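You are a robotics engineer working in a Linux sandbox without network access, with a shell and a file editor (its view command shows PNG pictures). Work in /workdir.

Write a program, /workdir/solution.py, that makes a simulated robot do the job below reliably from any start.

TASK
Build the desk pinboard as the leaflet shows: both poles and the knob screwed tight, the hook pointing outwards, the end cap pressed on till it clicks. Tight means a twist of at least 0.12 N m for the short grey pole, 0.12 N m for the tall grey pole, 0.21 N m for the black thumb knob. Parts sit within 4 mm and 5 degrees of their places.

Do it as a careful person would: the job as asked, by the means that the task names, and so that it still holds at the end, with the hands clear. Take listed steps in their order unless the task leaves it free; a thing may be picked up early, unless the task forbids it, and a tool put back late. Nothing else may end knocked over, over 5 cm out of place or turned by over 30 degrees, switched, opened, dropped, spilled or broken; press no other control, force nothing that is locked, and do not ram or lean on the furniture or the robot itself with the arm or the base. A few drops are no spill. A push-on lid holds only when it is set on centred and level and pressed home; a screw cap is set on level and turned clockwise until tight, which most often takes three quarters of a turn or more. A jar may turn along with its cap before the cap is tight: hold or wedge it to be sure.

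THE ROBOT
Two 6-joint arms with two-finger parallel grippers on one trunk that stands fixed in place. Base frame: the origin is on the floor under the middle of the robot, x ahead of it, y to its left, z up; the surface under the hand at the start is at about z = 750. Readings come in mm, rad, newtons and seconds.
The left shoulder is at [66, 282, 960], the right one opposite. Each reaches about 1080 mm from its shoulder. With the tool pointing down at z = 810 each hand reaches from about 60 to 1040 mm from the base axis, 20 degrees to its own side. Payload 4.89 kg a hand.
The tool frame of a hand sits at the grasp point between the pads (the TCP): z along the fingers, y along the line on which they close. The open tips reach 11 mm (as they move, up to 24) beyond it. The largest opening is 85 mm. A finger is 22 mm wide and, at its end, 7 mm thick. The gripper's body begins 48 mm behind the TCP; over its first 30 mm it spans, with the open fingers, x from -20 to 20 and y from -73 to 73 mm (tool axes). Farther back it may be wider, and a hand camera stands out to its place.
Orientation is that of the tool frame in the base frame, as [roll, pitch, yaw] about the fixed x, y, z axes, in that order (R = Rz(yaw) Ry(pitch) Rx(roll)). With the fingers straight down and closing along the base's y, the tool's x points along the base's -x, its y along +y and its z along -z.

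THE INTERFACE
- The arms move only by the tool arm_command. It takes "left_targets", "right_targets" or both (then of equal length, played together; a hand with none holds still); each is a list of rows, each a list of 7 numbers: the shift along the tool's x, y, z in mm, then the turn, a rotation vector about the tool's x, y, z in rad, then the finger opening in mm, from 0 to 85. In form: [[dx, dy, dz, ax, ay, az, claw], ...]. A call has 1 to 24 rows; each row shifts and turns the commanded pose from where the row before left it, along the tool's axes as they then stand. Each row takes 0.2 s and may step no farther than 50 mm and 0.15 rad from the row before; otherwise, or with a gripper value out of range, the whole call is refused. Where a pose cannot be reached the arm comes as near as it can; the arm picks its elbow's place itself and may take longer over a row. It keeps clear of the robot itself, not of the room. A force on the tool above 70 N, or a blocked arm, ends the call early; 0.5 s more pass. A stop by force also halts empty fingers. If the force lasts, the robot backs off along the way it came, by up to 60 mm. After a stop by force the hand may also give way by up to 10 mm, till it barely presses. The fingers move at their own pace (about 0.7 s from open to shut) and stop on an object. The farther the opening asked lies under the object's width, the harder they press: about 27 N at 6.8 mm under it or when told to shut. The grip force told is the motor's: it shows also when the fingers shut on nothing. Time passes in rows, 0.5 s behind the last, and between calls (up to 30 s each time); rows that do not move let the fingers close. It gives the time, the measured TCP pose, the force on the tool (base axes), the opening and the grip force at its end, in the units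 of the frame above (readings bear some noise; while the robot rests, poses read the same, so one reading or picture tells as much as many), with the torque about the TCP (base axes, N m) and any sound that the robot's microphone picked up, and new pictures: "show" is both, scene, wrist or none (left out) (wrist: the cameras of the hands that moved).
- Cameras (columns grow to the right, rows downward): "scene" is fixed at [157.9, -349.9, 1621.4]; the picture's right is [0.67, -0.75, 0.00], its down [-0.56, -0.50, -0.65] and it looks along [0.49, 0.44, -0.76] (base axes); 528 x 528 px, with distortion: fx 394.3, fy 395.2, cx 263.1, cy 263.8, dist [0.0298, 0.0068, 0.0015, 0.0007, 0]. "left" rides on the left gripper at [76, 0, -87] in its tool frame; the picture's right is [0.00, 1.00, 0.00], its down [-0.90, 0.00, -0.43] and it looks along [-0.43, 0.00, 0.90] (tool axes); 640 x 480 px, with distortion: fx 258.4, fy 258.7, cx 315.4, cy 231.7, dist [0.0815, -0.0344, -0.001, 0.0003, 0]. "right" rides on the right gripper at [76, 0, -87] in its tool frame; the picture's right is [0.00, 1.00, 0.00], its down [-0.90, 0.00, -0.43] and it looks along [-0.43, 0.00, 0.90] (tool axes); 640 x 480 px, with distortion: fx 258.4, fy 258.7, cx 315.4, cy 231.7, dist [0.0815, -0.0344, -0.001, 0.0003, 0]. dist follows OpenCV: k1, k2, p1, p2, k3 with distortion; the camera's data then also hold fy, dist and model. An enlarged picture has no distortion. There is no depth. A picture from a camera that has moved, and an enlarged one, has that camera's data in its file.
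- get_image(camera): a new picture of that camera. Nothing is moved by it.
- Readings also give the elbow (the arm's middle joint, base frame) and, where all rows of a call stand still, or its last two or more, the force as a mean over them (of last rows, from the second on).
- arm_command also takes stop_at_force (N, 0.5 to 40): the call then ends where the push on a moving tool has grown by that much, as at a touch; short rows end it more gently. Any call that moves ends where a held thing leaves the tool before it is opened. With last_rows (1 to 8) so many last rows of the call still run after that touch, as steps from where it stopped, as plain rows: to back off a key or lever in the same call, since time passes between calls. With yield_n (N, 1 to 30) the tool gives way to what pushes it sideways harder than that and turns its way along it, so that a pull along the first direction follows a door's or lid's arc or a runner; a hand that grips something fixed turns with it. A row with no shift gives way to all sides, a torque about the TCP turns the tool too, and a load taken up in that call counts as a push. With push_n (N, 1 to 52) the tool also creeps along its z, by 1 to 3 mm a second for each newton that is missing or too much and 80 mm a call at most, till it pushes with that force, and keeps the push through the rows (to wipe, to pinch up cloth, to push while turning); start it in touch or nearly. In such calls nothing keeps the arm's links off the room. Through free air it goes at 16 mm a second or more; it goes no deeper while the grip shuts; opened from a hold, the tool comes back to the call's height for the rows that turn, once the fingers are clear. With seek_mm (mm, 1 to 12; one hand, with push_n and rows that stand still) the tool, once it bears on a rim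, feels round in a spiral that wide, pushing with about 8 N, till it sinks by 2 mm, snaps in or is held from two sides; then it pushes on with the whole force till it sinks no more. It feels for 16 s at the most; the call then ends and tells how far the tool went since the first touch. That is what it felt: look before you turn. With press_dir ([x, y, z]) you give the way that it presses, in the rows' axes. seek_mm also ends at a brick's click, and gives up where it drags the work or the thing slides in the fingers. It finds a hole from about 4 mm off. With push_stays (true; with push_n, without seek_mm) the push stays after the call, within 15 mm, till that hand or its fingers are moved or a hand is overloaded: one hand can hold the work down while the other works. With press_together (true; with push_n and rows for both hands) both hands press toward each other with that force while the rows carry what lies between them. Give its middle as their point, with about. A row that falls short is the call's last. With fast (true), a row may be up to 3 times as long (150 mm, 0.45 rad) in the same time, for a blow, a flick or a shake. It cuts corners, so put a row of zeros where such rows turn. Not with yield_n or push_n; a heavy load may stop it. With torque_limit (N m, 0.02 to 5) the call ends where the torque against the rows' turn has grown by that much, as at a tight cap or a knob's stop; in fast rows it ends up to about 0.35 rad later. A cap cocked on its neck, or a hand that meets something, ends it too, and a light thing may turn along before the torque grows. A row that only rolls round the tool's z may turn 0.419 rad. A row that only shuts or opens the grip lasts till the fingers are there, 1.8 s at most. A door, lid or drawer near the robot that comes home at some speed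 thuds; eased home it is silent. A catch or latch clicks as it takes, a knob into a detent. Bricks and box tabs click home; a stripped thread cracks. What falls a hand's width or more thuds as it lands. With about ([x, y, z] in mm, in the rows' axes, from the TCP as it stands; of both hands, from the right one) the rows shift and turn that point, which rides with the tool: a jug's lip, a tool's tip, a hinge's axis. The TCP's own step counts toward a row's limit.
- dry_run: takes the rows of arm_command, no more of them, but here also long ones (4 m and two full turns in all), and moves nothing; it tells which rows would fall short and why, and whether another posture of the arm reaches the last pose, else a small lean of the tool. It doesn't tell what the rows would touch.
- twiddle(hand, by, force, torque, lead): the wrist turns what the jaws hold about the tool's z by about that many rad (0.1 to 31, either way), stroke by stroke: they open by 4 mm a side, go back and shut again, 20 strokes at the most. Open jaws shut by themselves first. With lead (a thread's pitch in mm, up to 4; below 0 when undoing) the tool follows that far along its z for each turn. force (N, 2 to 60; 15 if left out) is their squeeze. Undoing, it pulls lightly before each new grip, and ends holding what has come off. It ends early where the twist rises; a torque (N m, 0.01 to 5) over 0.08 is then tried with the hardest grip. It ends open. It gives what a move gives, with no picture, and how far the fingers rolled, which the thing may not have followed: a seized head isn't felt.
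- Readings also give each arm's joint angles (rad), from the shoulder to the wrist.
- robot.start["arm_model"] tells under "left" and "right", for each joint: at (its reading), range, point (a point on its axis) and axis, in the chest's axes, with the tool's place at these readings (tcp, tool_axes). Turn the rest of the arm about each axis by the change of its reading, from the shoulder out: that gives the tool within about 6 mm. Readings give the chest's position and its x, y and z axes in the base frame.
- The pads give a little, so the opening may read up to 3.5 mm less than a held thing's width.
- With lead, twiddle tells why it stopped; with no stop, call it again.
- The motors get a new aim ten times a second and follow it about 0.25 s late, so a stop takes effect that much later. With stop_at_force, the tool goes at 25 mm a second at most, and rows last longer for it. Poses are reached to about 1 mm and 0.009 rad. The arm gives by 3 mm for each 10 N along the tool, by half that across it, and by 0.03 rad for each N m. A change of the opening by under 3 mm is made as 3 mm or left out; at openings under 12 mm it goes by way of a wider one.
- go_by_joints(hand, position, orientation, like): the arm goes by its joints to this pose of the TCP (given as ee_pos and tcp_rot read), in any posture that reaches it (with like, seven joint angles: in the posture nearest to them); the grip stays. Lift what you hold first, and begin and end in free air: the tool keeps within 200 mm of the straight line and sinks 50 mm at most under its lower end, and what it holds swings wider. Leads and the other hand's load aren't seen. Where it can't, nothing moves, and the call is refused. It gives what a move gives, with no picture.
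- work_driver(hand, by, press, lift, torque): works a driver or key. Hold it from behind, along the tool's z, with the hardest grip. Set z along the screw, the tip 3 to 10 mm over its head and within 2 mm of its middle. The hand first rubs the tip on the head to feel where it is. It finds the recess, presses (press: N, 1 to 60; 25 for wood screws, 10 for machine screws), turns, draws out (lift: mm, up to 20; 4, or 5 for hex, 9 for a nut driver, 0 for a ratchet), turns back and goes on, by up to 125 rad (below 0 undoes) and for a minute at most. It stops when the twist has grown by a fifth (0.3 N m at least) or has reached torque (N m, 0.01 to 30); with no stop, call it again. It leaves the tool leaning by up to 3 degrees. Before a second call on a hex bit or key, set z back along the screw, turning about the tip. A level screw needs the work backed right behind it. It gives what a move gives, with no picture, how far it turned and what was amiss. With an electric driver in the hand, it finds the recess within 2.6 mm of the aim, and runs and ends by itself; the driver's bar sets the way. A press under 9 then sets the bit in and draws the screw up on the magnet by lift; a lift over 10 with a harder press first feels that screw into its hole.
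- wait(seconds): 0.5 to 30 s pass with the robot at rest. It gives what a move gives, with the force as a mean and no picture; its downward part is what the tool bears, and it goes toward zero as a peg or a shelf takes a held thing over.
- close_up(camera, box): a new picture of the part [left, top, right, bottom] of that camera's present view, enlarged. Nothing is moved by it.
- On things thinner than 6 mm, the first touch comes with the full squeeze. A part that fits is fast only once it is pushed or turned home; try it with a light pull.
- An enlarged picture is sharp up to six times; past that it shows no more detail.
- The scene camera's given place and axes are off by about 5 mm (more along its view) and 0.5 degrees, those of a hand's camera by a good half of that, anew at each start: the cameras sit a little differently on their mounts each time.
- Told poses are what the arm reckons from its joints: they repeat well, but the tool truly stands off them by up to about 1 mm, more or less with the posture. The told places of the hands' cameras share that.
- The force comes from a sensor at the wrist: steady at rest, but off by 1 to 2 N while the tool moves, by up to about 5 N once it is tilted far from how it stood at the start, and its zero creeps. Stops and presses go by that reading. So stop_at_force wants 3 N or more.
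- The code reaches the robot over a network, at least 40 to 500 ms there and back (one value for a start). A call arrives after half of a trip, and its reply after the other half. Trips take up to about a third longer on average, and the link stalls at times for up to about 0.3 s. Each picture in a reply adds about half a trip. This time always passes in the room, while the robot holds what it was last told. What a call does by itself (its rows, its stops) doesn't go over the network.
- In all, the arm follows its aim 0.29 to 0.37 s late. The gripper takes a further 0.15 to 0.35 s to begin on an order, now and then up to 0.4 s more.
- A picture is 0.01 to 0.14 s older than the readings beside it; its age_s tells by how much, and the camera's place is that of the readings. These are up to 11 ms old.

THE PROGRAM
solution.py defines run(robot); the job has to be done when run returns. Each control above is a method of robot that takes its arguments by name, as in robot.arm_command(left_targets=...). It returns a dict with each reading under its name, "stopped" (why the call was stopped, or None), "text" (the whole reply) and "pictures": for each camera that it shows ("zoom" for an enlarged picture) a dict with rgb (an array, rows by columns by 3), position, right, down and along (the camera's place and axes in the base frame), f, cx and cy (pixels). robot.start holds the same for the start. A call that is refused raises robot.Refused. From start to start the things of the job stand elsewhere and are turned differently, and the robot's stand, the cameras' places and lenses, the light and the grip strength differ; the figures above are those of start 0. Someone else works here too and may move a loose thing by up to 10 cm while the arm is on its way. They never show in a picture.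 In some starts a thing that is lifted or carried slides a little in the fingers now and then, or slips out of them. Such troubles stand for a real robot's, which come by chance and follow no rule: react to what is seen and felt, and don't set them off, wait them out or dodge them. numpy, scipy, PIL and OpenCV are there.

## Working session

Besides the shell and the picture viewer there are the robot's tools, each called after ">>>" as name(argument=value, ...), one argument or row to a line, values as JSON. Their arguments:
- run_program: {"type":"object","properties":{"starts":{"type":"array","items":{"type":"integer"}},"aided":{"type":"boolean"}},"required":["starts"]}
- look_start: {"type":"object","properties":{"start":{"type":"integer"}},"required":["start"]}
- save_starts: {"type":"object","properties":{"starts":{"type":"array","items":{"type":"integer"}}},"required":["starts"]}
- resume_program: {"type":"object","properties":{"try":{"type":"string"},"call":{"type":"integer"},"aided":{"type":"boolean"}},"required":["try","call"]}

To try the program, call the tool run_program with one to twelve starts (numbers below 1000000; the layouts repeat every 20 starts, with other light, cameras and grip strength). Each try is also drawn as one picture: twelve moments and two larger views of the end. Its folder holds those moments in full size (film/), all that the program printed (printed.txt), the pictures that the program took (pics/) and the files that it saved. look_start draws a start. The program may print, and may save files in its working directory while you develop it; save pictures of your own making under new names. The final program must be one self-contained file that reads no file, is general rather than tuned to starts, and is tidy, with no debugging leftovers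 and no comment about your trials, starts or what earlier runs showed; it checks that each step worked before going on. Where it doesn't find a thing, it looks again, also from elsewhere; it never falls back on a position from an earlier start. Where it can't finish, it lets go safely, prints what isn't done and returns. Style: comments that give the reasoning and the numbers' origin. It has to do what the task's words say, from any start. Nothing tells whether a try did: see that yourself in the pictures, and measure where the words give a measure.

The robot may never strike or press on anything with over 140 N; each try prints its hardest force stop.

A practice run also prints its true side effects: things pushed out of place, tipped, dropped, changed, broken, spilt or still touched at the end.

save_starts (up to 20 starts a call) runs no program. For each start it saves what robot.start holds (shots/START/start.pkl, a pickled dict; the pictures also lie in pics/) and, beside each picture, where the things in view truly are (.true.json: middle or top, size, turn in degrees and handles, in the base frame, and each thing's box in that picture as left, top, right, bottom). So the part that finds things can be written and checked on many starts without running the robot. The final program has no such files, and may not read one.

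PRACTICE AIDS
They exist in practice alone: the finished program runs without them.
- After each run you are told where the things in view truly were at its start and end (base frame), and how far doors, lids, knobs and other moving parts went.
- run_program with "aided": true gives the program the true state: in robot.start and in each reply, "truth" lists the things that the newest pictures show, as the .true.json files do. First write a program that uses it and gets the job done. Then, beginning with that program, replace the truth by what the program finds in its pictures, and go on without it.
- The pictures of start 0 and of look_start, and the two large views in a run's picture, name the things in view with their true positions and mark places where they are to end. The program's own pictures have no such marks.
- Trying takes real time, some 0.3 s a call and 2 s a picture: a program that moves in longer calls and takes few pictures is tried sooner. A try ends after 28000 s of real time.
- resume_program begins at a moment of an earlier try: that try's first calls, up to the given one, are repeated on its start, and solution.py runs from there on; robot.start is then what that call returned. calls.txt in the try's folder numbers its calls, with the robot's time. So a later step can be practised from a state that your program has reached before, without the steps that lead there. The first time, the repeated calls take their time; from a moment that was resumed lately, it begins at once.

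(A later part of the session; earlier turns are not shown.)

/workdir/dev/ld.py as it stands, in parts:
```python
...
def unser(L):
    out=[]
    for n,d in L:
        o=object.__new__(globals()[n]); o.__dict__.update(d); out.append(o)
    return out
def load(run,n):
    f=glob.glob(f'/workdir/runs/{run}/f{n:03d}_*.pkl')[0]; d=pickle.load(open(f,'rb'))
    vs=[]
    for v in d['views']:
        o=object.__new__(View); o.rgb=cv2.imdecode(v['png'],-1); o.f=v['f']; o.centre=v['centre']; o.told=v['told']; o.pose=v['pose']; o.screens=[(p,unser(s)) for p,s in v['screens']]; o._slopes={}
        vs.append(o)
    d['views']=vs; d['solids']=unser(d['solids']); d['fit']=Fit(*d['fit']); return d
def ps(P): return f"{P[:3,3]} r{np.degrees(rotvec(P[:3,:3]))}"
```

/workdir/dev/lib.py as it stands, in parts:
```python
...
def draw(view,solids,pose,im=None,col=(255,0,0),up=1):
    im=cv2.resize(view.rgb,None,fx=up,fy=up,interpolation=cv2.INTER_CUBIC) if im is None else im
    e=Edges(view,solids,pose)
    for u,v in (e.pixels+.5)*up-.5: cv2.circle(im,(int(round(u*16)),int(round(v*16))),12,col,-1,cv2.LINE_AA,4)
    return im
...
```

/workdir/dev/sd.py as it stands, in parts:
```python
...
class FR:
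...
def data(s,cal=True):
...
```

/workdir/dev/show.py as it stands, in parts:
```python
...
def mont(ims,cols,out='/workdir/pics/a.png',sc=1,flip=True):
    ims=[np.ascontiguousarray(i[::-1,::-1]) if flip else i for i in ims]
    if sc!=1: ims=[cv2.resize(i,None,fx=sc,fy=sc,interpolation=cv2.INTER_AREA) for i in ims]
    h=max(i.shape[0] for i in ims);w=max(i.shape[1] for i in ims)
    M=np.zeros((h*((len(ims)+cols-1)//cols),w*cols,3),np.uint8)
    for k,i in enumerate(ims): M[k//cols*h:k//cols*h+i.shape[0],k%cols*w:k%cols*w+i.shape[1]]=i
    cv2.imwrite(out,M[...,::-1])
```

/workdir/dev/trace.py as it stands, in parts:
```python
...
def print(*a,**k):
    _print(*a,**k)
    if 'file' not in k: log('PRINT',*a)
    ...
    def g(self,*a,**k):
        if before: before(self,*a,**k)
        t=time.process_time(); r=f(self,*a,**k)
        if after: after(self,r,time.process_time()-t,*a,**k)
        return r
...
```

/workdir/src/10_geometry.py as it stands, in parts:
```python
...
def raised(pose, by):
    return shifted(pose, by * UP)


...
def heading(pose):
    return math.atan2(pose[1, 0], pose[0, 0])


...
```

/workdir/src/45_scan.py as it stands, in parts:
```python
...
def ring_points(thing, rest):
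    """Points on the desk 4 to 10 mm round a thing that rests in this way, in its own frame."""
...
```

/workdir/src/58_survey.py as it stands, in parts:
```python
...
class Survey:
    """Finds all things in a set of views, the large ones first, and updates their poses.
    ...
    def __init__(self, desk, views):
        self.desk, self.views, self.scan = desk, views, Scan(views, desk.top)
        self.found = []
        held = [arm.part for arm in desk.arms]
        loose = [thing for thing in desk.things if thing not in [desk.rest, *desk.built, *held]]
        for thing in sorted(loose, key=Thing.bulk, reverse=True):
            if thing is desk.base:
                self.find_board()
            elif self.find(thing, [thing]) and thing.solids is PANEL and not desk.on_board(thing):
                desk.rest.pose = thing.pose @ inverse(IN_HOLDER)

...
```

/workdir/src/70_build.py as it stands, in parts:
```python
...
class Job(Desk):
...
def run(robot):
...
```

```bash
cd /workdir && cat src/70_build.py; cat dev/trace.py
```

```text
# ======================================================================================
# The job
# ======================================================================================

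# The holes have 0.6 to 1 mm of play. Where two tries at the measured place fail, the
# next ones go round it.
PECKS = [(0, 0)] * 2 + [(radius * math.cos(2.4 * k), radius * math.sin(2.4 * k))
                        for k, radius in enumerate(np.linspace(0.6, 1.6, 6))]

Choice = namedtuple("Choice", "arm width grip pose goal")


def wide(width):
    """The opening with which the fingers come down round a part."""
    return min(width + 22, 85)


class Job(Desk):
    def __init__(self, robot):
        super().__init__(robot)
        self.surveyor = Surveyor(self)
        self.taken_from = None

    # ---- taking a part ----

    def best_grip(self, part, goal, bodies):
        """The arm, the grip and the part's turns that suit both ends of its way."""
        choices = {}

        def cost(option):
            arm, width, grip = option
            points = apply(grip, hand_balls(round(width) + 4)[0])
            if min(solid.distance(points).min() for solid in part.solids) < 0.5:
                return math.inf
            take, pose = best_spin(arm, part.spins, part.pose, grip, HOVER, wide(width), bodies[arm])
            if pose is None:
                return math.inf
            put, end = best_spin(arm, part.fits, goal, grip, part.over, width + 12, bodies[arm])
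            if end is not None and part.solids is PANEL:
                put += min(Fork(self, arm, part, end).cost(grip), 5)
            choices[id(option)] = Choice(arm, width, grip, pose, end)
            return take + put

        options = [(price, (arm, width, grip)) for price, width, grip in part.grips() for arm in self.arms]
        return choices.get(id(cheapest(options, cost)[1]))

    def choose(self, part, goal):
        """The best grip for which the ways to the part and on to the goal are clear; None if none is."""
        bodies = {arm: self.obstacles(arm, part) for arm in self.arms}
        for _ in range(6):
            choice = self.best_grip(part, goal, bodies)
            if choice is None:
                return None
            arm, width, grip, pose, end = choice
            first, last = raised(pose @ grip, HOVER), raised(end @ grip, part.over)
            load = apply(inverse(grip), skin(part.solids, 12))
            if not clear_way(arm, arm.home, first, wide(width), bodies[arm]):
                arm.refused.append(first)
            elif not clear_way(arm, first, last, width, bodies[arm], load):
                arm.refused += [first, last]
            else:
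                return choice
        return None

    def take(self, part, goal):
        """Grip a part so that it can be brought to the goal, and lift it."""
        for _ in range(4):
            choice = self.choose(part, goal)
            if choice is None:
                raise Setback(f"no grip on the {part.name} is in reach and clear of the room")
            arm, width, grip, part.pose, _ = choice
            self.travel(arm, raised(part.pose @ grip, HOVER), wide(width))
            self.measure_loose(arm, part)
            if np.linalg.norm((part.pose - choice.pose)[:3] * [30, 30, 30, 1]) < 7:
                break
        else:
            raise Setback(f"the {part.name} does not stay where it was seen")
        self.close_round(arm, part.pose @ grip, width, part)
        # Closing has drawn the part to the middle between the pads.
        arm.part, arm.in_hand, arm.held = part, inverse(arm.pose) @ part.pose, arm.width
        arm.in_hand[1, 3] = inverse(grip)[1, 3]
        self.taken_from = part.pose
        if self.on_board(part):
            self.withdraw(arm)
        else:
            arm.lift(HOVER, 12)
        arm.check_hold()
        return arm

    def close_round(self, arm, pose, width, part):
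        """Feel the way down to this pose and shut the fingers, which have to stop at this width."""
        arm.move(raised(pose, HOVER - 10))
        if arm.feel_down(HOVER - 10, 5):
            if (arm.aim - pose)[2, 3] > 3:
                raise Setback(f"the fingers met something on their way to the {part.name}")
            arm.lift(1)
        arm.grip(0)
        if abs(arm.width - width) > 4:
            arm.grip(wide(width))
            raise Setback(f"the fingers did not close on the {part.name}")

    def bring(self, arm, goal, height):
        """Carry the held part over the goal; returns the goal, turned as suits the arm."""
        part, grip = arm.part, inverse(arm.in_hand)
        _, goal = best_spin(arm, part.fits, goal, grip, height, arm.width + 12, self.obstacles(arm))
        if goal is None:
            raise Setback(f"the {part.name} cannot be brought there as it is held")
        self.travel(arm, raised(goal @ grip, height))
        return goal

    def let_go(self, arm):
        arm.check_hold()
        arm.part.pose, arm.part = arm.pose @ arm.in_hand, None
        arm.grip(arm.width + 12)

    def put_down(self, arm, spot):
        self.bring(arm, spot, HOVER)
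        arm.feel_down(HOVER + 3)
        self.let_go(arm)
        self.withdraw(arm)
        self.park(arm)

    # ---- keeping later parts within reach ----

    def hemmed_in(self):
        """The parts that could not be fitted when their turn comes, with the earlier ones in the way."""
        poses, result = [part.pose for part in self.parts], []
        for part in self.to_do():
            if self.choose(part, self.goal(part)) is None:
                result.append(part)
            part.pose = self.goal(part)
        for part, pose in zip(self.parts, poses):
            part.pose = pose
        return result

    def make_room(self):
        """Move such parts to open ground while that can still be done."""
        hemmed_in = self.hemmed_in()
        for part in hemmed_in:
            here = part.pose
            for spot in islice(self.surveyor.free_spots(part), 5):
                part.pose = spot
                helps = set(self.hemmed_in()) <= set(hemmed_in) - {part}
                part.pose = here
                if helps and self.choose(part, spot):
                    self.put_down(self.take(part, spot), spot)
                    break

    # ---- putting a part on ----

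    def put_on(self, arm):
        """Bring the held part down on its place as far as it goes by itself, and let go."""
        part = arm.part
        goal = self.bring(arm, self.goal(part), part.over)
        witness = Witness(self, self.other(arm), part, part.rims(goal), arm.bodies(goal @ inverse(arm.in_hand), 10))
        for peck in PECKS:
            self.line_up(arm, shifted(goal, (*peck, 0)), witness)
            arm.touching = True
            if part.solids is PANEL:
                return Fork(self, arm, part, goal).lower()
            free = arm.weigh()
            if self.pass_rim(arm, goal, free):
                return self.lower(arm, goal, free)
            arm.lift(part.over - arm.height(goal), 5)
            arm.check_hold()
        raise Setback(f"the {part.name} does not find its way over the rim")

    def line_up(self, arm, goal, witness):
        """Bring the held part's hole over its rim, and the part square to its place.

        The arm rounds its turns to 0.009 rad, which is 1.7 mm at the tall pole's foot. So
        the last correction is a mere shift, taken from pictures made after the last turn.
        """
        part = arm.part
        askew = np.clip(1.5 / (part.hull.high - part.hull.low).max(), 0.007, 0.02)
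        for last in (False, False, False, True):
            # A part that slides does so along the pads, or turns between them.
            seen = witness.sight((10, 4, 12, 0.02, 0.12, 0 if part.round else 0.03), arm.pose)
            arm.in_hand = inverse(arm.pose) @ seen
            if last or np.linalg.norm(rotvec(seen[:3, :3].T @ goal[:3, :3])[:3 - part.round]) < askew:
                break
            arm.move(raised(goal, part.over) @ inverse(arm.in_hand), 5)
            arm.check_hold()
        miss = apply(goal, part.gates[0].point) - apply(seen, part.gates[0].point)
        arm.move(frame(arm.pose[:3, 3] + miss * [1, 1, 0], arm.aim[:3, :3]), 5)
        arm.check_hold()

    def pass_rim(self, arm, goal, free):
        """Feel the way past the rim in small steps; False if the part lands on it."""
        height = arm.part.gates[0].height
        if arm.feel_down(arm.height(goal) - height):
            return False
        while arm.height(goal) > height - 4:
            arm.follow([raised(arm.aim, -1.5)])
            force, torque = arm.weigh() - free
            if force[2] > 3 or np.linalg.norm(torque[:2]) > 0.25:
                return False
        return True

    def lower(self, arm, goal, free):
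        """Go on down to the seat. Where the part rubs, give way: 0.15 mm to the newton."""
        while arm.feel_down(arm.height(goal) + 2) and arm.height(goal) > arm.part.proud + 1.5:
            arm.check_hold()
            before = arm.height(goal)
            arm.lift(2)
            arm.move(shifted(arm.aim, 0.15 * (arm.weigh() - free)[0] * [1, 1, 0]))
            if arm.feel_down(4, 2) and arm.height(goal) > before - 0.7:
                break
        self.let_go(arm)

    # ---- making it fast ----

    def come_over(self, part, grips, opening):
        """Bring the hand that gets there best over a part on the board; returns it and its pose on the part."""
        for arm in self.arms:
            self.withdraw(arm)
        at, options = raised(self.goal(part), part.proud / 2), []
        for arm, (price, grip) in product(self.arms, grips):
            cost, pose = best_spin(arm, part.spins, at, grip, HOVER, opening, self.obstacles(arm, part))
            if pose is not None:
                options.append((price + cost, arm, pose, grip))
        if not options:
            raise Setback(f"no hand gets down on the {part.name}")
        _, arm, pose, grip = min(options, key=lambda option: option[0])
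        self.travel(arm, raised(pose @ grip, HOVER), opening)
        return arm, pose, grip

    def regrip(self, part):
        """Grip a pole or the knob on its stud, along the stud's axis."""
        hold = part.holds[0]
        arm, pose, grip = self.come_over(part, [(0, grip_pose(hold, 0))], wide(hold.width))
        found = self.measure(arm, part, pose, (3, 3, 3, 0.05, 0.05, 0))
        if found.support < 0.45:
            raise Setback(f"the {part.name} is not on its stud")
        self.close_round(arm, shifted(pose, (found.pose - pose)[:3, 3]) @ grip, hold.width, part)
        return arm

    def screw(self, arm, part):
        """Turn the part till it takes half as much again as the task asks for, twice in a row."""
        tight = 0
        for _ in range(8):
            reply = self.robot.twiddle(hand=arm.hand, by=31, force=15, torque=1.5 * part.twist, lead=1)
            arm.read(reply)
            arm.aim, arm.opening = arm.pose, arm.width
            stopped = reply["stopped"] or ""
            tight = tight + 1 if "rose to the torque" in stopped or "turns too hard" in stopped else 0
            if tight == 2 or stopped and not tight:
                break
        arm.grip(part.holds[0].width + 14)
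        if tight < 2:
            raise Setback(f"the {part.name} does not come tight")

    def fingertips_on(self, part):
        """Touch the middle of a part's top with shut fingers."""
        hold = Hold(0, 0, part.hull.high[2], 0, 0)
        grips = [(2 * abs(lean), grip_pose(hold._replace(heading=side), lean))
                 for lean in LEANS[:7] for side in ((0,) if part.round else (math.pi / 2, 0))]
        arm, _, _ = self.come_over(part, grips, 0)
        arm.touching = True
        arm.lift(20 - HOVER)
        if not arm.feel_down(26 + part.proud, 2):
            raise Setback(f"the {part.name} is not felt at its place")
        return arm

    def click(self, part):
        """Press the cap harder and harder till it is heard to snap home."""
        arm = self.fingertips_on(part)
        for push in (20, 35, 50):
            arm.follow([arm.aim] * 10, push_n=push, press_dir=[*map(float, -arm.aim[2, :3])])
            if "heard:" in arm.reply["text"]:
                break
        arm.lift(10, 5)

    def inspect(self, part):
        """Measure the part on the board. The task allows 4 mm and 5 degrees; what is screwed or
        pressed home has to be down to within 2 mm. A doubt is checked by the other camera."""
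        for arm in self.arms:
            self.withdraw(arm)
        goal = self.goal(part)
        for arm in sorted(self.arms, key=lambda arm: -arm.side * goal[1, 3]):
            self.park(self.other(arm))
            self.park(arm)
            part.pose = goal
            with suppress(Setback):
                witness = Witness(self, arm, part, part.rims(raised(goal, 5 - part.gates[0].height)))
                part.pose = witness.sight((4, 4, 15, 0.06, 0.06, 0 if part.round else 0.15))
                off = inverse(goal) @ part.pose
                if (np.linalg.norm(off[:3, 3]) < 3 and off[2, 3] < (2 if part.proud else 3)
                        and np.linalg.norm(rotvec(off[:3, :3])) < math.radians(4.5)):
                    return arm
        raise Setback(f"the {part.name} does not sit at its place")

    def fit_on(self, part):
        """Do what is left to do for this part."""
        arm = next((arm for arm in self.arms if arm.part), None)
        if arm is None and self.loose(part):
            arm = self.take(part, self.goal(part))
        coaxial = False
        if arm:
            self.put_on(arm)
            coaxial = (arm.in_hand[2, 2] < -0.9997 and np.linalg.norm(arm.in_hand[:2, 3]) < 2
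                       and abs(arm.held - part.holds[0].width) < 4)
        if part.twist:
            self.screw(arm if coaxial else self.regrip(part), part)
        elif part.solids is CAP:
            self.click(part)
        elif part.solids is PANEL:   # friction may have kept it from sinking all the way
            self.fingertips_on(part)
        witness = self.inspect(part)
        self.built.append(part)
        # Screwing may turn the whole board a little.
        marks, solids = landmarks(self, part)
        view = self.view(witness, apply(self.base.pose, hull(solids).skin(40)))
        board = self.fit(solids, self.base.pose, [view], marks, (3, 3, 0, 0, 0, 0.01))
        if board.support > SEEN:
            self.move_board(board.pose)
        self.park(witness)

    def loose(self, part):
        """Whether the part has to be taken: it is not on the board, or hangs too high to be made fast."""
        if not self.on_board(part):
            return True
        height = (part.pose - self.goal(part))[2, 3]
        return height > part.proud + 3 and part.solids is not PANEL or not part.round and abs(
            math.sin(heading(part.pose) - heading(self.base.pose))) > 0.07

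    # ---- when a step fails ----

    def recover(self):
        """Bring both hands out and home, and find out how things stand now."""
        for arm in self.arms:
            arm.weigh()
            arm.aim = arm.pose
            if arm.part and abs(arm.width - arm.held) > 2:
                self.find_in_hand(arm)
            elif not arm.part and arm.width > arm.opening + 1:
                arm.grip(arm.width + 12)
            self.withdraw(arm)
        if self.top is None:
            return
        held = [arm.part for arm in self.arms]
        self.surveyor.survey([self.base] + [part for part in self.to_do()[:1] if part not in held])

    def find_in_hand(self, arm):
        """The fingers have closed further: the part is gone, or they have caught it higher up."""
        part = arm.part
        part.astray = True
        if arm.width > 3:
            pose = arm.pose @ arm.in_hand
            view = self.view(arm, apply(raised(pose, -20), part.hull.skin(40)))
            found = max((self.fit(part.solids, raised(pose, -drop), [view], [part], (6, 3, 6, 0.05, 0.15, 0),
                                  about=arm.pose) for drop in range(0, 51, 10)), key=lambda found: found.support)
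            if found.support > 0.45:
                arm.in_hand, arm.held = inverse(arm.pose) @ found.pose, arm.width
                return
            arm.feel_down(arm.aim[2, 3] - TABLE - 30)
            arm.grip(arm.width + 12)
        arm.part = part.pose = None

    def persist(self, step, *arguments):
        """Try a step till it works, with a look at how things stand after each setback."""
        for attempt in range(6):
            try:
                if attempt:
                    self.recover()
                return step(*arguments)
            except (Setback, self.robot.Refused) as trouble:
                print(f"Setback: {trouble}")
        raise Setback("it failed six times")

    def prepare(self):
        if self.top is None:
            self.surveyor.find_desk()
        self.surveyor.calibrate()
        self.surveyor.survey([self.base] + self.parts)

    def build(self):
        self.persist(self.prepare)
        for part in self.parts:
            if part.solids in (LEDGE, PANEL):
                self.persist(self.make_room)
            self.persist(self.fit_on, part)

    def finish(self):
        """Put back what a hand still holds, and take both hands clear."""
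        for arm in self.arms:
            with suppress(Setback, self.robot.Refused):
                self.withdraw(arm)
                if arm.part:
                    self.put_down(arm, self.taken_from)
            with suppress(Setback, self.robot.Refused):
                if arm.part:
                    arm.feel_down(arm.aim[2, 3] - TABLE)
                    self.let_go(arm)
                    self.withdraw(arm)
                self.park(arm)


def run(robot):
    job = Job(robot)
    try:
        job.build()
        print("The pinboard is built.")
    except Setback as trouble:
        print(f"Giving up, as {trouble}. Not done: " + ", ".join(part.name for part in job.to_do()))
    finally:
        job.finish()


# ---- dev tracing
import pickle,time,traceback,sys
LOG=open('log.txt','w')
np.set_printoptions(precision=2,suppress=True,linewidth=200)
def log(*a): print(*a,file=LOG,flush=True)
_print=print
def print(*a,**k):
    _print(*a,**k)
    if 'file' not in k: log('PRINT',*a)
def ps(P): return 'None' if P is None else f"{P[:3,3].round(1)} r{np.degrees(rotvec(P[:3,:3]/np.linalg.norm(P[:3,:3],axis=0))).round(1)}"
N=[0]; JOB=[]; TAG=['start']; QUIET=[0]
def snap(tag,view,*bodies):
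    im=view.rgb.copy()
    for pose,solids in bodies:
        for u,v in Edges(view,solids,pose,8).pixels: cv2.circle(im,(int(round(u*16)),int(round(v*16))),14,(255,0,0),-1,cv2.LINE_AA,4)
    N[0]+=1; cv2.imwrite(f'v{N[0]:03d}_{tag}.jpg',im[::-1,::-1,::-1],[1,80])
def st(a,tag):
    r=a.reply; extra=[l[:110] for l in r['text'].split('\n') if not l.startswith(('left_','right_','chest','t:','left j','right j','stopped'))]
    rel='rel '+ps(inverse(JOB[0].goal(a.part))@a.pose@a.in_hand) if a.part else ''
    log(f"    [{tag}] t{r['t']:.0f} p{a.pose[:3,3]} F{a.force} T{np.array(r[a.hand+'_ft_torque'])} w{a.width} {rel} {'STOP '+r['stopped'][:130] if r['stopped'] else ''} {extra or ''}")
def ser(solids): return [(type(s).__name__,s.__dict__) for s in solids]
def serv(v): return dict(png=cv2.imencode('.png',v.rgb)[1],f=v.f,centre=v.centre,told=v.told,pose=v.pose,screens=[(p,ser(s)) for p,s in v.screens])
def hook(cls,name,after=None,before=None):
    f=getattr(cls,name)
    def g(self,*a,**k):
        if before: before(self,*a,**k)
        t=time.process_time(); r=f(self,*a,**k)
        if after: after(self,r,time.process_time()-t,*a,**k)
        return r
    setattr(cls,name,g)
def a_follow(s,r,dt,poses,**o):
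    miss=np.linalg.norm((s.pose-poses[-1])[:3,3])
    if r or 'push_n' in o or miss>3.5 or 'heard' in s.reply['text']: st(s,f'{s.hand} n{len(poses)} {o} miss{miss:.1f}')
hook(Arm,'follow',a_follow)
hook(Arm,'grip',lambda s,r,dt,w:w==0 and st(s,'shut'))
hook(Arm,'weigh',lambda s,r,dt:s.part and log(f"    w {(inverse(JOB[0].goal(s.part))@s.pose@s.in_hand)[:3,3]} F{r[0]} T{r[1]}"))
hook(Arm,'read',lambda s,r,dt,reply:'fingers rolled' in reply['text'] and st(s,'twiddle'))
def a_fit(s,f,dt,solids,guess,views,subjects,*spreads,about=None):
    if QUIET[0]: return
    fr=sys._getframe(2); who=fr.f_code.co_name
    if who=='measure': who=fr.f_back.f_code.co_name
    what='board' if subjects[0] is s.base or len(solids)!=len(subjects[0].solids) or solids[0] is not subjects[0].solids[0] else 'part'
    tag=f"{TAG[0].replace(' ','')}_{who.replace('measure_','')}_{what}"
    d=inverse(about if about is not None else frame(guess[:3,3]))
    log(f'  fit v{N[0]+1} {tag} sup {f.support:.2f} n{f.count} shift',ps(d@f.pose@inverse(guess)@inverse(d)))
    V=[v.behind(s.bodies(*subjects)) for v in views]
    if DUMP or f.support<.55: pickle.dump(dict(solids=ser(solids),guess=guess,views=[serv(v) for v in V],spread=spreads[-1],about=about,fit=tuple(f)),open(f'f{N[0]+1:03d}_{tag}.pkl','wb'))
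    for v in V: snap(tag,v,(f.pose,solids))
DUMP=False
hook(Desk,'fit',a_fit)
def state(job):
    return dict(things=[(t.pose,t.astray) for t in job.things],built=[p.name for p in job.built],top=ser([job.top]),walls=[(p,ser(s)) for p,s in job.walls],
        arms=[dict(aim=a.aim,opening=a.opening,mount=a.mount,camera=a.camera,touching=a.touching,in_hand=a.in_hand,part=a.part and a.part.name,held=a.held) for a in job.arms])
def b_survey(s,desk,views):
    QUIET[0]=1; pickle.dump(dict(state(desk),views=[serv(v) for v in views]),open(f'survey{N[0]+1:03d}.pkl','wb')); s.old={t:t.pose for t in desk.things}
def a_survey(s,r,dt,desk,views):
    QUIET[0]=0
    log(f'SURVEY v{N[0]+1} {dt:.0f}s missing:',[t.name for t in desk.things if t not in s.found+[desk.rest]],'; '.join(f'{t.name} {ps(t.pose)}' for t in s.found if t.astray or s.old[t] is not None and np.linalg.norm((t.pose-s.old[t])[:3,3])>8))
    for v in views: snap('survey',v,*[t.body for t in s.found])
hook(Survey,'__init__',a_survey,b_survey)
hook(Job,'__init__',lambda s,r,dt,robot:JOB.append(s))
hook(Surveyor,'find_desk',lambda s,r,dt:log('desk',s.desk.top.low,s.desk.top.high))
hook(Surveyor,'calibrate',lambda s,r,dt:log('cal',*[ps(a.mount) for a in s.desk.arms]))
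def a_choose(s,r,dt,part,goal):
    if sys._getframe(2).f_code.co_name=='take':
        log(f'  choose {part.name}:',r and f'{r.arm.hand} w{r.width} grip {r.grip[:3,3].round()} lean {math.degrees(math.acos(min(1,-r.grip[2,2]))):.0f} roll {r.arm.roll(r.pose@r.grip):.2f} at {r.pose[:3,3].round()}',f'({dt:.1f}s)')
hook(Job,'choose',a_choose)
hook(Job,'hemmed_in',lambda s,r,dt:log('hemmed',[p.name for p in r],f'{dt:.0f}s'))
hook(Job,'put_down',lambda s,r,dt,arm,spot:log('put down',ps(spot)))
hook(Witness,'choose_lookouts',lambda s,r,dt,b:log(f'  lookouts {s.arm.hand}',*[((P@s.arm.camera)[:3,3]-s.rims.mean(0)).round() for P in r],f'({dt:.1f}s)'))
hook(Witness,'sight',lambda s,r,dt,*a:log('  SIGHT' if s.desk.other(s.arm).part else '  INSPECT',s.part.name,ps(inverse(s.desk.goal(s.part))@r)))
hook(Fork,'rings',lambda s,r,dt,sp:log(f'  RINGS h{s.height:.0f} shift{s.shift[:2]}',r[0][0],r[0][1],f'{r[1]:.2f} w{s.guide.width}'))
def b_fit_on(s,part):
    TAG[0]=part.name; t=s.robot.wait(seconds=0.5)['t']; log('=====',part.name,f't{t:.0f}')
    f=f'state_{part.name.replace(" ","")}.pkl'
    if not __import__('os').path.exists(f): pickle.dump(dict(state(s),t=t),open(f,'wb'))
hook(Job,'fit_on',None,b_fit_on)
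hook(Job,'regrip',None,lambda s,p:log('  REGRIP'))
hook(Job,'finish',None,lambda s:log('FINISH',f"t{s.arms[0].reply['t']:.0f} cpu{time.process_time():.0f}"))
```

```bash
cd /workdir && cat dev/t10.py dev/t11.py dev/sd.py dev/ld.py dev/lib.py dev/res.py dev/mkres.py dev/m.py dev/lg.sh 2>/dev/null; ls runs/028_start0 | head -40; cat runs/028_start0/log.txt | head
```

```text
# offline survey test
from sd import *
import time
NAMES={'base':('pinboard base',(0,23.3),750),'ledge':('pen ledge',(0,26),750),'short pole':('short grey pole',(0,0),756),'tall pole':('tall grey pole',(0,0),756),'panel':('pink felt panel',(0,0),756),
'spacer':('purple spacer',(0,0),750),'hook':('headset hook',(23.3,0),750),'end cap':('cream end cap',(0,0),750),'shelf':('small maple shelf',(0,0),750),'knob':('black thumb knob',(0,0),750),'cup':('teal pen cup',(0,0),750),
'pole block':('pole block',(0,0),750),'wiper':('board wiper',(0,0),750),'cards':('yellow card pack',(0,0),750)}
L=[]
_r=Survey.refine
def refine(s,t,g,u):
    f=_r(s,t,g,u); L.append((t.name,f)); return f
Survey.refine=refine
def world(s,cal=True):
    F,V,T=data(s,cal); w=T['board wiper']['centre']; job=Job(FR(s))
    job.top=Box((w[0]-112,w[0]+360),(-950,w[1]+1060),(750,750)); return job,V,T
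if __name__=='__main__':
  for s in map(int,sys.argv[2:]):
    job,V,T=world(s,sys.argv[1]=='c'); t0=time.time(); L.clear(); w=T['board wiper']['centre']
    S=Survey(job,V); o=[]
    for t in job.things:
        if t is job.rest: continue
        if t not in S.found: o.append(t.name+' MISSING'); continue
        fs=[f for n,f in L if n==('board' if t is job.base else t.name)]
        same=[f.support for f in fs if np.linalg.norm((f.pose-t.pose)[:3]*[10,10,10,1])<6]; rest=[f.support for f in fs if np.linalg.norm((f.pose-t.pose)[:3]*[10,10,10,1])>=6]
        if t.name in NAMES and NAMES[t.name][0] in T:
            n,off,z=NAMES[t.name]; P=tpose(T[n],off,z); sp=len(t.spins)
            e=f"{np.linalg.norm((P-t.pose)[:3,3]):.0f}"+('' if sp>2 else f"/{math.degrees(wrap(sp*(heading(t.pose)-heading(P)))/sp):.0f}")
        else: e=f'({t.pose[0,3]-w[0]:.0f},{t.pose[1,3]-w[1]:.0f})'
        o.append(f"{t.name[:5]} {e} {100*max(same):.0f}"+(f":{100*max(rest):.0f}" if rest and t.name!='leaflet' else ''))
    print(s,'|'.join(o),f'{time.time()-t0:.0f}s',flush=True)
from t10 import *
_f=Survey.find
WANT=sys.argv[2].split(',')
def find(s,t,u):
    if t.name in WANT:
        judge=s.scan.judge(t); col=lambda P:judge(P[None],ring_points(t,raised(P,-750)))[0]
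        G=s.expected(t)+[p for r in t.rests for p in s.scan.candidates(t,judge,r)]
        if t.name in NAMES and NAMES[t.name][0] in T: n,o,z=NAMES[t.name]; G.append(tpose(T[n],o,z))
        if t.name=='leaflet': G+=[tpose(T[n],(0,-66))@t.rests[0] for n in T if 'leaflet' in n]
        for g in G:
            f=_r(s,t,g,u); print('  ',t.name,g[:3,3].round(),round(math.degrees(heading(g))),f'col {col(g):.2f} -> ',f.pose[:3,3].round(),round(math.degrees(heading(f.pose))),f'{f.support:.2f} n{f.count} col {col(f.pose):.2f}')
            last[t.name]=(f.pose,t.solids)
    return _f(s,t,u)
from t10 import _r
Survey.find=find; last={}
s=int(sys.argv[1]); job,V,T=world(s); S=Survey(job,V)
ims=[]
for v in V:
    im=v.rgb.copy()
    for P,So in [t.body for t in S.found]: im=draw(v,So,P,im,(0,255,0))
    for P,So in last.values(): im=draw(v,So,P,im)
    ims.append(im)
mont(ims,4,sc=.75)
from lib import *
CAM=frame((76,0,-87),np.array([[0,1,0],[-.902,0,-.431],[-.431,0,.902]]).T)
class FR:
    def __init__(s,n): s.start=pickle.load(open(f'/workdir/shots/{n%20}/start.pkl','rb'))
def mk(rgb,f,centre,told,mount,screens):
    o=object.__new__(View); o.rgb=rgb; o.f=f; o.centre=centre; o.told=told; o.pose=told@mount; o.screens=screens; o._slopes={}; return o
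def data(s,cal=True):
    if s>=20:
        D=pickle.load(open(f'/workdir/runs/027_start{s}/data.pkl','rb')); A={h:Arm(FR(s),h) for h in('left','right')}
        f=lambda d:mk(cv2.imdecode(d['png'],-1),d['f'],d['centre'],d['told'],D['cal'][d['hand']] if cal else np.eye(4),[(d['tool'],gripper(85))]+A['left' if d['hand']=='right' else 'right'].bodies(d['other']))
        return [f(d) for d in D['first']],[f(d) for d in D['stations']],D['truth']
    D=pickle.load(open(f'/workdir/runs/005_start{s}/data.pkl','rb')); T=D['truth']; M={h:np.eye(4) for h in('left','right')}
    if cal:
        for h in M: M[h],Q,e=calibrate(LEDGE,tpose(T['pen ledge'],(0,26)),[View(z,np.eye(4)) for z,_ in D['cal'][h]],np.eye(4))
    vs=[View(z,M[h]) for h,z in D['survey']]
    for v in vs: v.screens=[(v.told@inverse(CAM),gripper(85))]
    return None,vs,T
ALL=list(range(10))+list(range(30,39))
from lib import *
def unser(L):
    out=[]
    for n,d in L:
        o=object.__new__(globals()[n]); o.__dict__.update(d); out.append(o)
    return out
def load(run,n):
    f=glob.glob(f'/workdir/runs/{run}/f{n:03d}_*.pkl')[0]; d=pickle.load(open(f,'rb'))
    vs=[]
    for v in d['views']:
        o=object.__new__(View); o.rgb=cv2.imdecode(v['png'],-1); o.f=v['f']; o.centre=v['centre']; o.told=v['told']; o.pose=v['pose']; o.screens=[(p,unser(s)) for p,s in v['screens']]; o._slopes={}
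        vs.append(o)
    d['views']=vs; d['solids']=unser(d['solids']); d['fit']=Fit(*d['fit']); return d
def ps(P): return f"{P[:3,3]} r{np.degrees(rotvec(P[:3,:3]))}"
import glob,pickle,sys
for f in sorted(glob.glob('/workdir/src/*.py')): exec(compile(open(f).read(),f,'exec'))
from show import mont
np.set_printoptions(precision=2,suppress=True,linewidth=170)
def draw(view,solids,pose,im=None,col=(255,0,0),up=1):
    im=cv2.resize(view.rgb,None,fx=up,fy=up,interpolation=cv2.INTER_CUBIC) if im is None else im
    e=Edges(view,solids,pose)
    for u,v in (e.pixels+.5)*up-.5: cv2.circle(im,(int(round(u*16)),int(round(v*16))),12,col,-1,cv2.LINE_AA,4)
    return im
def tpose(t,off=(0,0),z=750):
    R=turn(z=math.radians(t['yaw'])); return frame(np.array([*t['centre'][:2],z])+R@[*off,0],R)

class R:
    def __init__(s,robot):
        s.r=robot; s.start=dict(robot.start)
        s.start['arm_model']={'left':{'point':[[66,282,0]]},'right':{'point':[[66,-282,0]]}}
        s.start['pictures']={h:robot.get_image(camera=h)['pictures'][h] for h in('left','right')}
        s.start['chest position']=[0,0,960]
    def __getattr__(s,n): return getattr(s.r,n)
def unser(L):
    out=[]
    for n,d in L:
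        o=object.__new__(globals()[n]); o.__dict__.update(d); out.append(o)
    return out
def restore(robot):
    import base64; S=pickle.loads(base64.b64decode(STATE))
    job=Job(R(robot)); JOB.append(job); P={p.name:p for p in job.parts}
    job.base.pose=S['base']
    for n,p in S['parts'].items(): P[n].pose=p
    job.built=[P[n] for n in S['built']]; job.others=[]
    for n,p,s in S['others']: t=Thing(n,unser(s)); t.pose=p; job.others.append(t)
    job.walls=[(p,unser(s)) for p,s in S['walls']]
    for a,d in zip(job.arms,S['arms']):
        a.__dict__.update(d); a.part=P.get(d['part'])
    return job
_unser=unser
def unser(L):
    for n,d in L: d.pop('at',None)
    return _unser(L)
import sys,pickle,base64
run,tag=sys.argv[1:3]; b=open(f'/workdir/runs/{run}/state_{tag}.pkl','rb').read(); t=pickle.loads(b)['t']
open('/workdir/dev/_state.py','w').write(f'\nSTATE={base64.b64encode(b)!r}\n')
C=[l.split() for l in open(f'/workdir/runs/{run}/calls.txt')]
print('call',min((c for c in C if c[-1]=='wait'),key=lambda c:abs(float(c[1])-t)),t)
import sys,glob,cv2
sys.path.insert(0,'/workdir/dev')
from show import mont
run=sys.argv[1]; cols=int(sys.argv[2]); sc=float(sys.argv[3])
fs=[f for p in sys.argv[4:] for f in sorted(glob.glob(f'/workdir/runs/{run}/v{p}*.jpg' if not p.isdigit() else f'/workdir/runs/{run}/v{int(p):03d}*.jpg'))]
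ims=[]
for f in fs:
    im=cv2.imread(f)[...,::-1].copy(); cv2.putText(im,f.split('/')[-1][:-4],(5,20),0,0.7,(255,255,0),2); ims.append(im)
mont(ims,cols,sc=sc,flip=False)
#!/bin/sh
# lg.sh run [from-pattern [to-pattern]]
sed -n "/${2:-.}/,/${3:-NEVER}/p" /workdir/runs/$1/log.txt | sed -e 's/  */ /g; s/\[ /[/g; s/ \]/]/g; s/STOP stopped in row \([0-9]*\).*force on the tool changed.*/STOP\1/; s/{.stop_at_force.: /{/' | cut -c1-${W:-230}
calls.txt
film
film.png
log.txt
pics
printed.txt
solution.py
survey001.pkl
desk [ 448. -862.  750.] [924. 582. 750.]
FINISH t25 cpu23
```

```bash
cd /workdir && cat > dev/sv.py <<'EOF'
# sv.py RUN IDX [names]  : replay a dumped survey, verbose for the named things
from ld import *
from sd import FR
import time,re
def unview(v):
    o=object.__new__(View); o.rgb=cv2.imdecode(v['png'],-1); o.f=v['f']; o.centre=v['centre']; o.told=v['told']; o.pose=v['pose']; o.screens=[(p,unser(s)) for p,s in v['screens']]; o._slopes={}; return o
def world(run,f):
    S=pickle.load(open(f'/workdir/runs/{run}/{f}','rb')); job=Job(FR(int(run.split('start')[1].split('_')[0])))
    P={p.name:p for p in job.parts}
    for t,(pose,astray) in zip(job.things,S['things']): t.pose,t.astray=pose,astray
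    job.built=[P[n] for n in S['built']]; job.top=unser(S['top'])[0]; job.walls=[(p,unser(s)) for p,s in S['walls']]
    for a,d in zip(job.arms,S['arms']): a.__dict__.update(d); a.part=P.get(d['part']); a.pose=a.aim; a.width=a.held if a.part else a.opening
    return job,[unview(v) for v in S.get('views',[])]
if __name__=='__main__':
    job,V=world(sys.argv[1],f'survey{int(sys.argv[2]):03d}.pkl'); WANT=sys.argv[3].split(',') if len(sys.argv)>3 else []
    _r=Survey.refine; last={}
    def refine(s,t,g,u):
        f=_r(s,t,g,u)
        if t.name in WANT:
            judge=s.scan.judge(t); col=lambda P:judge(P[None],ring_points(t,raised(P,-750)))[0]
            print('  ',t.name,g[:3,3].round(),round(math.degrees(heading(g))),f'col {col(g):.2f} -> ',ps(f.pose),f'{f.support:.2f} n{f.count} col {col(f.pose):.2f}'); last.setdefault(t,(f.pose,t.solids))
        return f
    Survey.refine=refine
    t0=time.time(); S=Survey(job,V); print('missing',[t.name for t in job.things if t not in S.found],f'{time.time()-t0:.0f}s')
    ims=[]
    for v in V:
        im=v.rgb.copy()
        for P,So in [t.body for t in S.found]: im=draw(v,So,P,im,(0,255,0))
        for t,(P,So) in last.items(): im=draw(v,So,P,im)
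        ims.append(im)
    mont(ims,3,sc=.75)
EOF
sed -i 's/            elif self.find(thing, \[thing\]) and thing.solids is PANEL and not desk.on_board(thing):/            elif self.find(thing, [thing]) and thing.solids is PANEL and not thing.astray:/' src/58_survey.py
cd dev && python sv.py 028_start0 1 board,leaflet; cat show.py
```

```text
   leaflet [ 753. -105.  750.] -90 col 0.72 ->  [ 755.23 -102.01  750.  ] r[-13.78  14.22 -90.98] 0.64 n2348 col 0.71
   leaflet [754. -64. 750.] -95 col 0.63 ->  [756.28 -64.75 750.  ] r[-13.78  14.22 -90.98] 0.39 n2328 col 0.58
   leaflet [ 777. -130.  750.] -73 col 0.63 ->  [ 763.04 -118.03  750.  ] r[-15.1   11.7  -74.88] 0.20 n2338 col 0.56
   leaflet [ 743. -139.  750.] -85 col 0.62 ->  [ 755.17 -111.54  750.  ] r[-13.75  14.26 -91.25] 0.50 n2348 col 0.59
   leaflet [757. -22. 750.] -90 col 0.60 ->  [757.83 -19.31 750.  ] r[-13.78  14.22 -91.02] 0.32 n2249 col 0.59
   leaflet [479. 164. 750.] -85 col 0.51 ->  [472.54 153.13 750.  ] r[-14.61  12.7  -81.29] 0.17 n1288 col 0.44
   leaflet [482. 110. 750.] -83 col 0.50 ->  [486.7  108.18 750.  ] r[-14.16  13.56 -86.77] 0.18 n1378 col 0.45
   leaflet [481. 127. 750.] -83 col 0.49 ->  [475.01 121.81 750.  ] r[-14.41  13.09 -83.74] 0.17 n1366 col 0.44
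   leaflet [ 828. -577.  750.] -67 col 0.49 ->  [ 814.33 -580.47  750.  ] r[-16.     9.59 -61.37] 0.17 n1366 col 0.44
   leaflet [ 825. -646.  750.] -70 col 0.48 ->  [ 834.88 -658.65  750.  ] r[-15.55  10.71 -68.52] 0.23 n1084 col 0.42
   leaflet [1027. -491.  750.] 113 col 0.35 ->  [1015.04 -484.53  750.  ] r[-11.5  -17.6  112.66] 0.13 n278 col 0.37
   leaflet [1028. -572.  750.] 110 col 0.34 ->  [1011.95 -566.55  750.  ] r[-12.   -16.93 108.36] 0.18 n322 col 0.40
   board [645. -27. 750.] 93 col 0.85 ->  [648.57 -24.16 750.  ] r[ 0.   0.  91.6] 0.32 n2114 col 0.82
   board [644. -28. 750.] 93 col 0.85 ->  [648.26 -24.09 750.  ] r[ 0.    0.   91.44] 0.31 n2114 col 0.82
   board [691. -24. 750.] -87 col 0.85 ->  [694.95 -25.26 750.  ] r[  0.     0.   -88.63] 0.31 n2116 col 0.84
   board [645. -26. 750.] 92 col 0.84 ->  [648.46 -24.12 750.  ] r[ 0.    0.   91.53] 0.31 n2114 col 0.82
   board [691. -26. 750.] -87 col 0.84 ->  [694.88 -23.8  750.  ] r[  0.     0.   -88.77] 0.35 n2111 col 0.83
   board [692. -25. 750.] -88 col 0.84 ->  [694.96 -24.84 750.  ] r[  0.     0.   -88.64] 0.33 n2116 col 0.84
   board [692.  20. 750.] -88 col 0.69 ->  [694.31   9.89 750.  ] r[  0.     0.   -88.37] 0.23 n2117 col 0.70
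   board [643. -68. 750.] 92 col 0.69 ->  [649.49 -63.89 750.  ] r[ 0.    0.   91.57] 0.25 n2109 col 0.67
   board [690. -66. 750.] -88 col 0.66 ->  [695.81 -62.59 750.  ] r[  0.     0.   -88.63] 0.25 n2113 col 0.66
   board [646.  18. 750.] 92 col 0.65 ->  [647.61   9.38 750.  ] r[ 0.   0.  91.6] 0.24 n2114 col 0.67
missing ['base', 'tall pole', 'spacer', 'hook', 'end cap', 'knob', 'panel rest', 'leaflet'] 56s
import numpy as np,cv2
def mont(ims,cols,out='/workdir/pics/a.png',sc=1,flip=True):
    ims=[np.ascontiguousarray(i[::-1,::-1]) if flip else i for i in ims]
    if sc!=1: ims=[cv2.resize(i,None,fx=sc,fy=sc,interpolation=cv2.INTER_AREA) for i in ims]
    h=max(i.shape[0] for i in ims);w=max(i.shape[1] for i in ims)
    M=np.zeros((h*((len(ims)+cols-1)//cols),w*cols,3),np.uint8)
    for k,i in enumerate(ims): M[k//cols*h:k//cols*h+i.shape[0],k%cols*w:k%cols*w+i.shape[1]]=i
    cv2.imwrite(out,M[...,::-1])
```

View /workdir/pics/a.png

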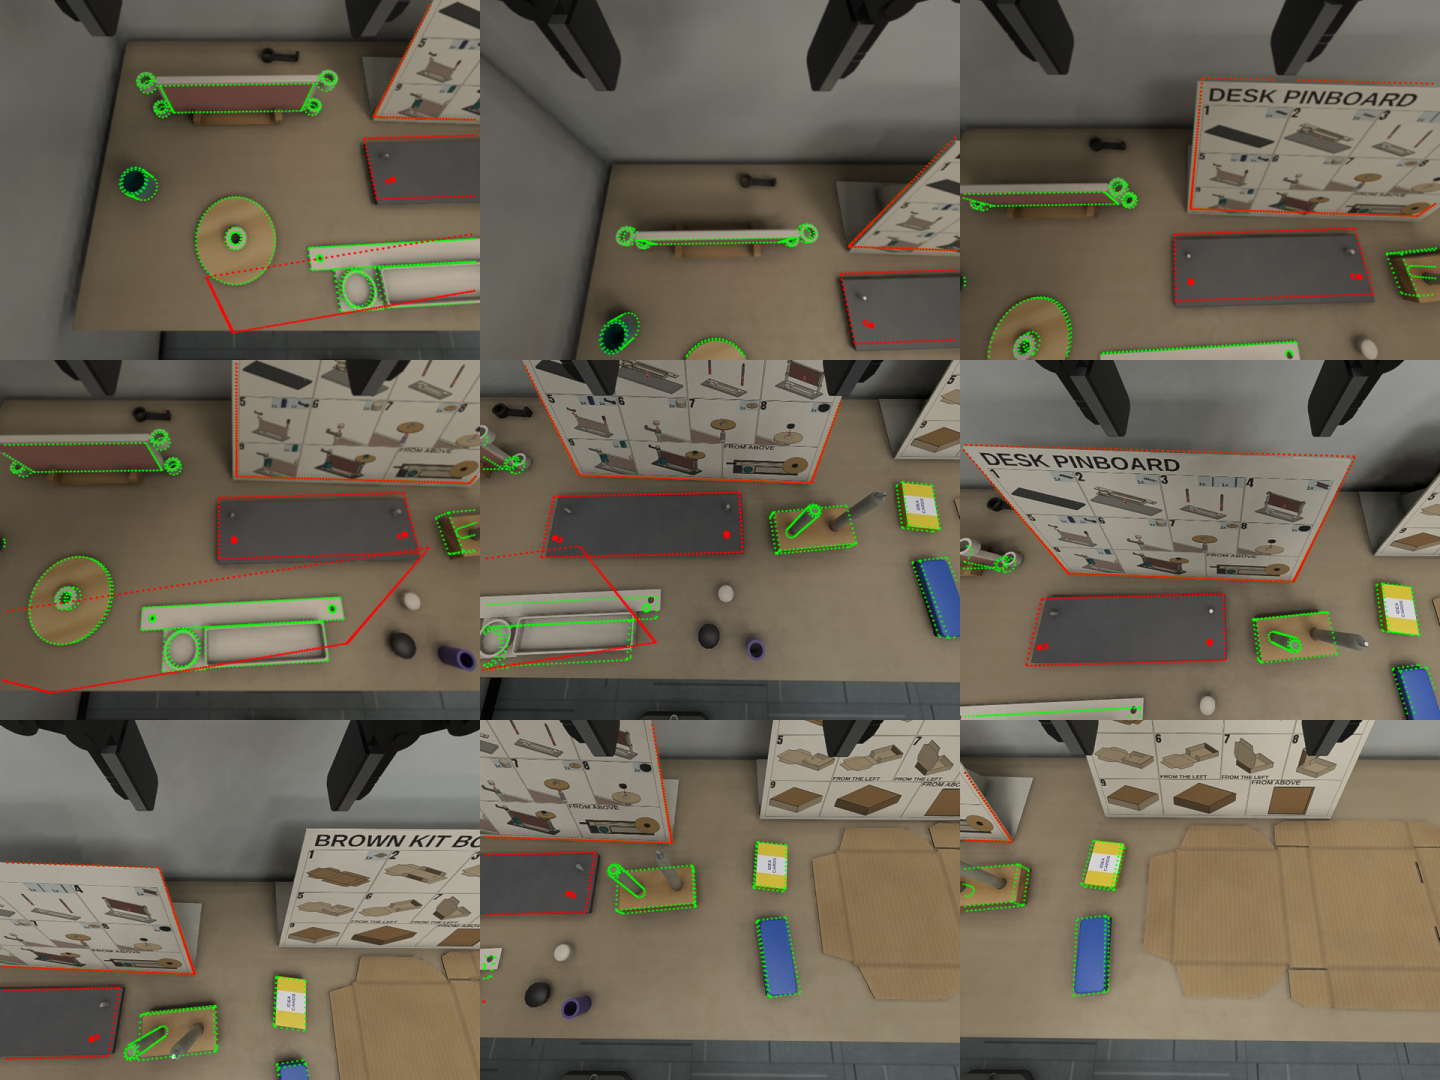

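```bash
cd /workdir && python - <<'EOF'
import json,glob
for n in range(20):
    T={}
    for f in glob.glob(f'shots/{n}/pics/*.true.json'):
        d=json.load(open(f))
        for t in (d if isinstance(d,list) else d.get('things',d)):
            T[t['name']]=t
    if n==0: print(list(T), T['board wiper'])
    w=T['board wiper']['centre']
    print(n,[(k,[round(a-b) for a,b in zip(t['centre'],[w[0],w[1],0])],t['size'],t['yaw']) for k,t in T.items() if 'leaflet' in k or 'box' in k or 'blank' in k], 'ledge',[round(a-b) for a,b in zip(T['pen ledge']['centre'],[w[0],w[1],0])])
EOF
```

```text
['pinboard base', 'pen ledge', 'pink felt panel', 'headset hook', 'purple spacer', 'small maple shelf', 'teal pen cup', 'short grey pole', 'tall grey pole', 'cream end cap', 'black thumb knob', 'pinboard leaflet', 'pole block', 'yellow card pack', 'panel rest', 'board wiper'] {'name': 'board wiper', 'centre': [560.0, -485.0, 760.0], 'size': [105.0, 45.0, 21.0], 'yaw': 4.0, 'tilt': 0, 'foot_top_z': [750.0, 771.0]}
0 [('pinboard leaflet', [257, 384, 895], [420.0, 136.0, 290.0], -92.0)] ledge [-41, 578, 760]
1 [('pinboard leaflet', [299, 425, 895], [420.0, 136.0, 290.0], -90.0)] ledge [-27, 556, 760]
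2 [('pinboard leaflet', [279, 370, 895], [420.0, 136.0, 290.0], -90.0)] ledge [-52, 556, 760]Traceback (most recent call last):
  File "<stdin>", line 10, in <module>
KeyError: 'size'
```

```bash
cd /workdir && python - <<'EOF'
import json,glob,pickle
for n in range(20):
    T={}
    for f in glob.glob(f'shots/{n}/pics/*.true.json'):
        d=json.load(open(f))
        for t in (d if isinstance(d,list) else d.get('things',d)):
            T[t['name']]=t
    w=T['board wiper']['centre']
    print(n,[(k,[round(a-b) for a,b in zip(t['centre'],[w[0],w[1],0])],t.get('size'),t.get('yaw')) for k,t in T.items() if ('leaflet' in k and 'pinb' not in k) or 'box' in k or 'blank' in k], 'ledge',[round(a-b) for a,b in zip(T['pen ledge']['centre'],[w[0],w[1],0])][:2])
for s in range(30,39):
    T=pickle.load(open(f'runs/027_start{s}/data.pkl','rb'))['truth']; w=T['board wiper']['centre']
    print(s,[(k,[round(a-b) for a,b in zip(t['centre'],[w[0],w[1],0])],t.get('size'),t.get('yaw')) for k,t in T.items() if ('leaflet' in k and 'pinb' not in k) or 'box' in k or 'blank' in k])
EOF
```

```text
0 [] ledge [-41, 578]
1 [] ledge [-27, 556]
2 [] ledge [-52, 556]
3 [('brown kit box lid flap', [80, -97, 751], None, None), ('kit box leaflet', [301, -195, 895], [420.0, 136.0, 290.0], -90.0)] ledge [-30, 432]
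4 [] ledge [-37, 566]
5 [] ledge [-31, 545]
6 [] ledge [-32, 533]
7 [] ledge [-36, 570]
8 [] ledge [-28, 534]
9 [] ledge [-43, 516]
10 [] ledge [-32, 471]
11 [] ledge [-21, 516]Traceback (most recent call last):
  File "<stdin>", line 8, in <module>
KeyError: 'board wiper'
```

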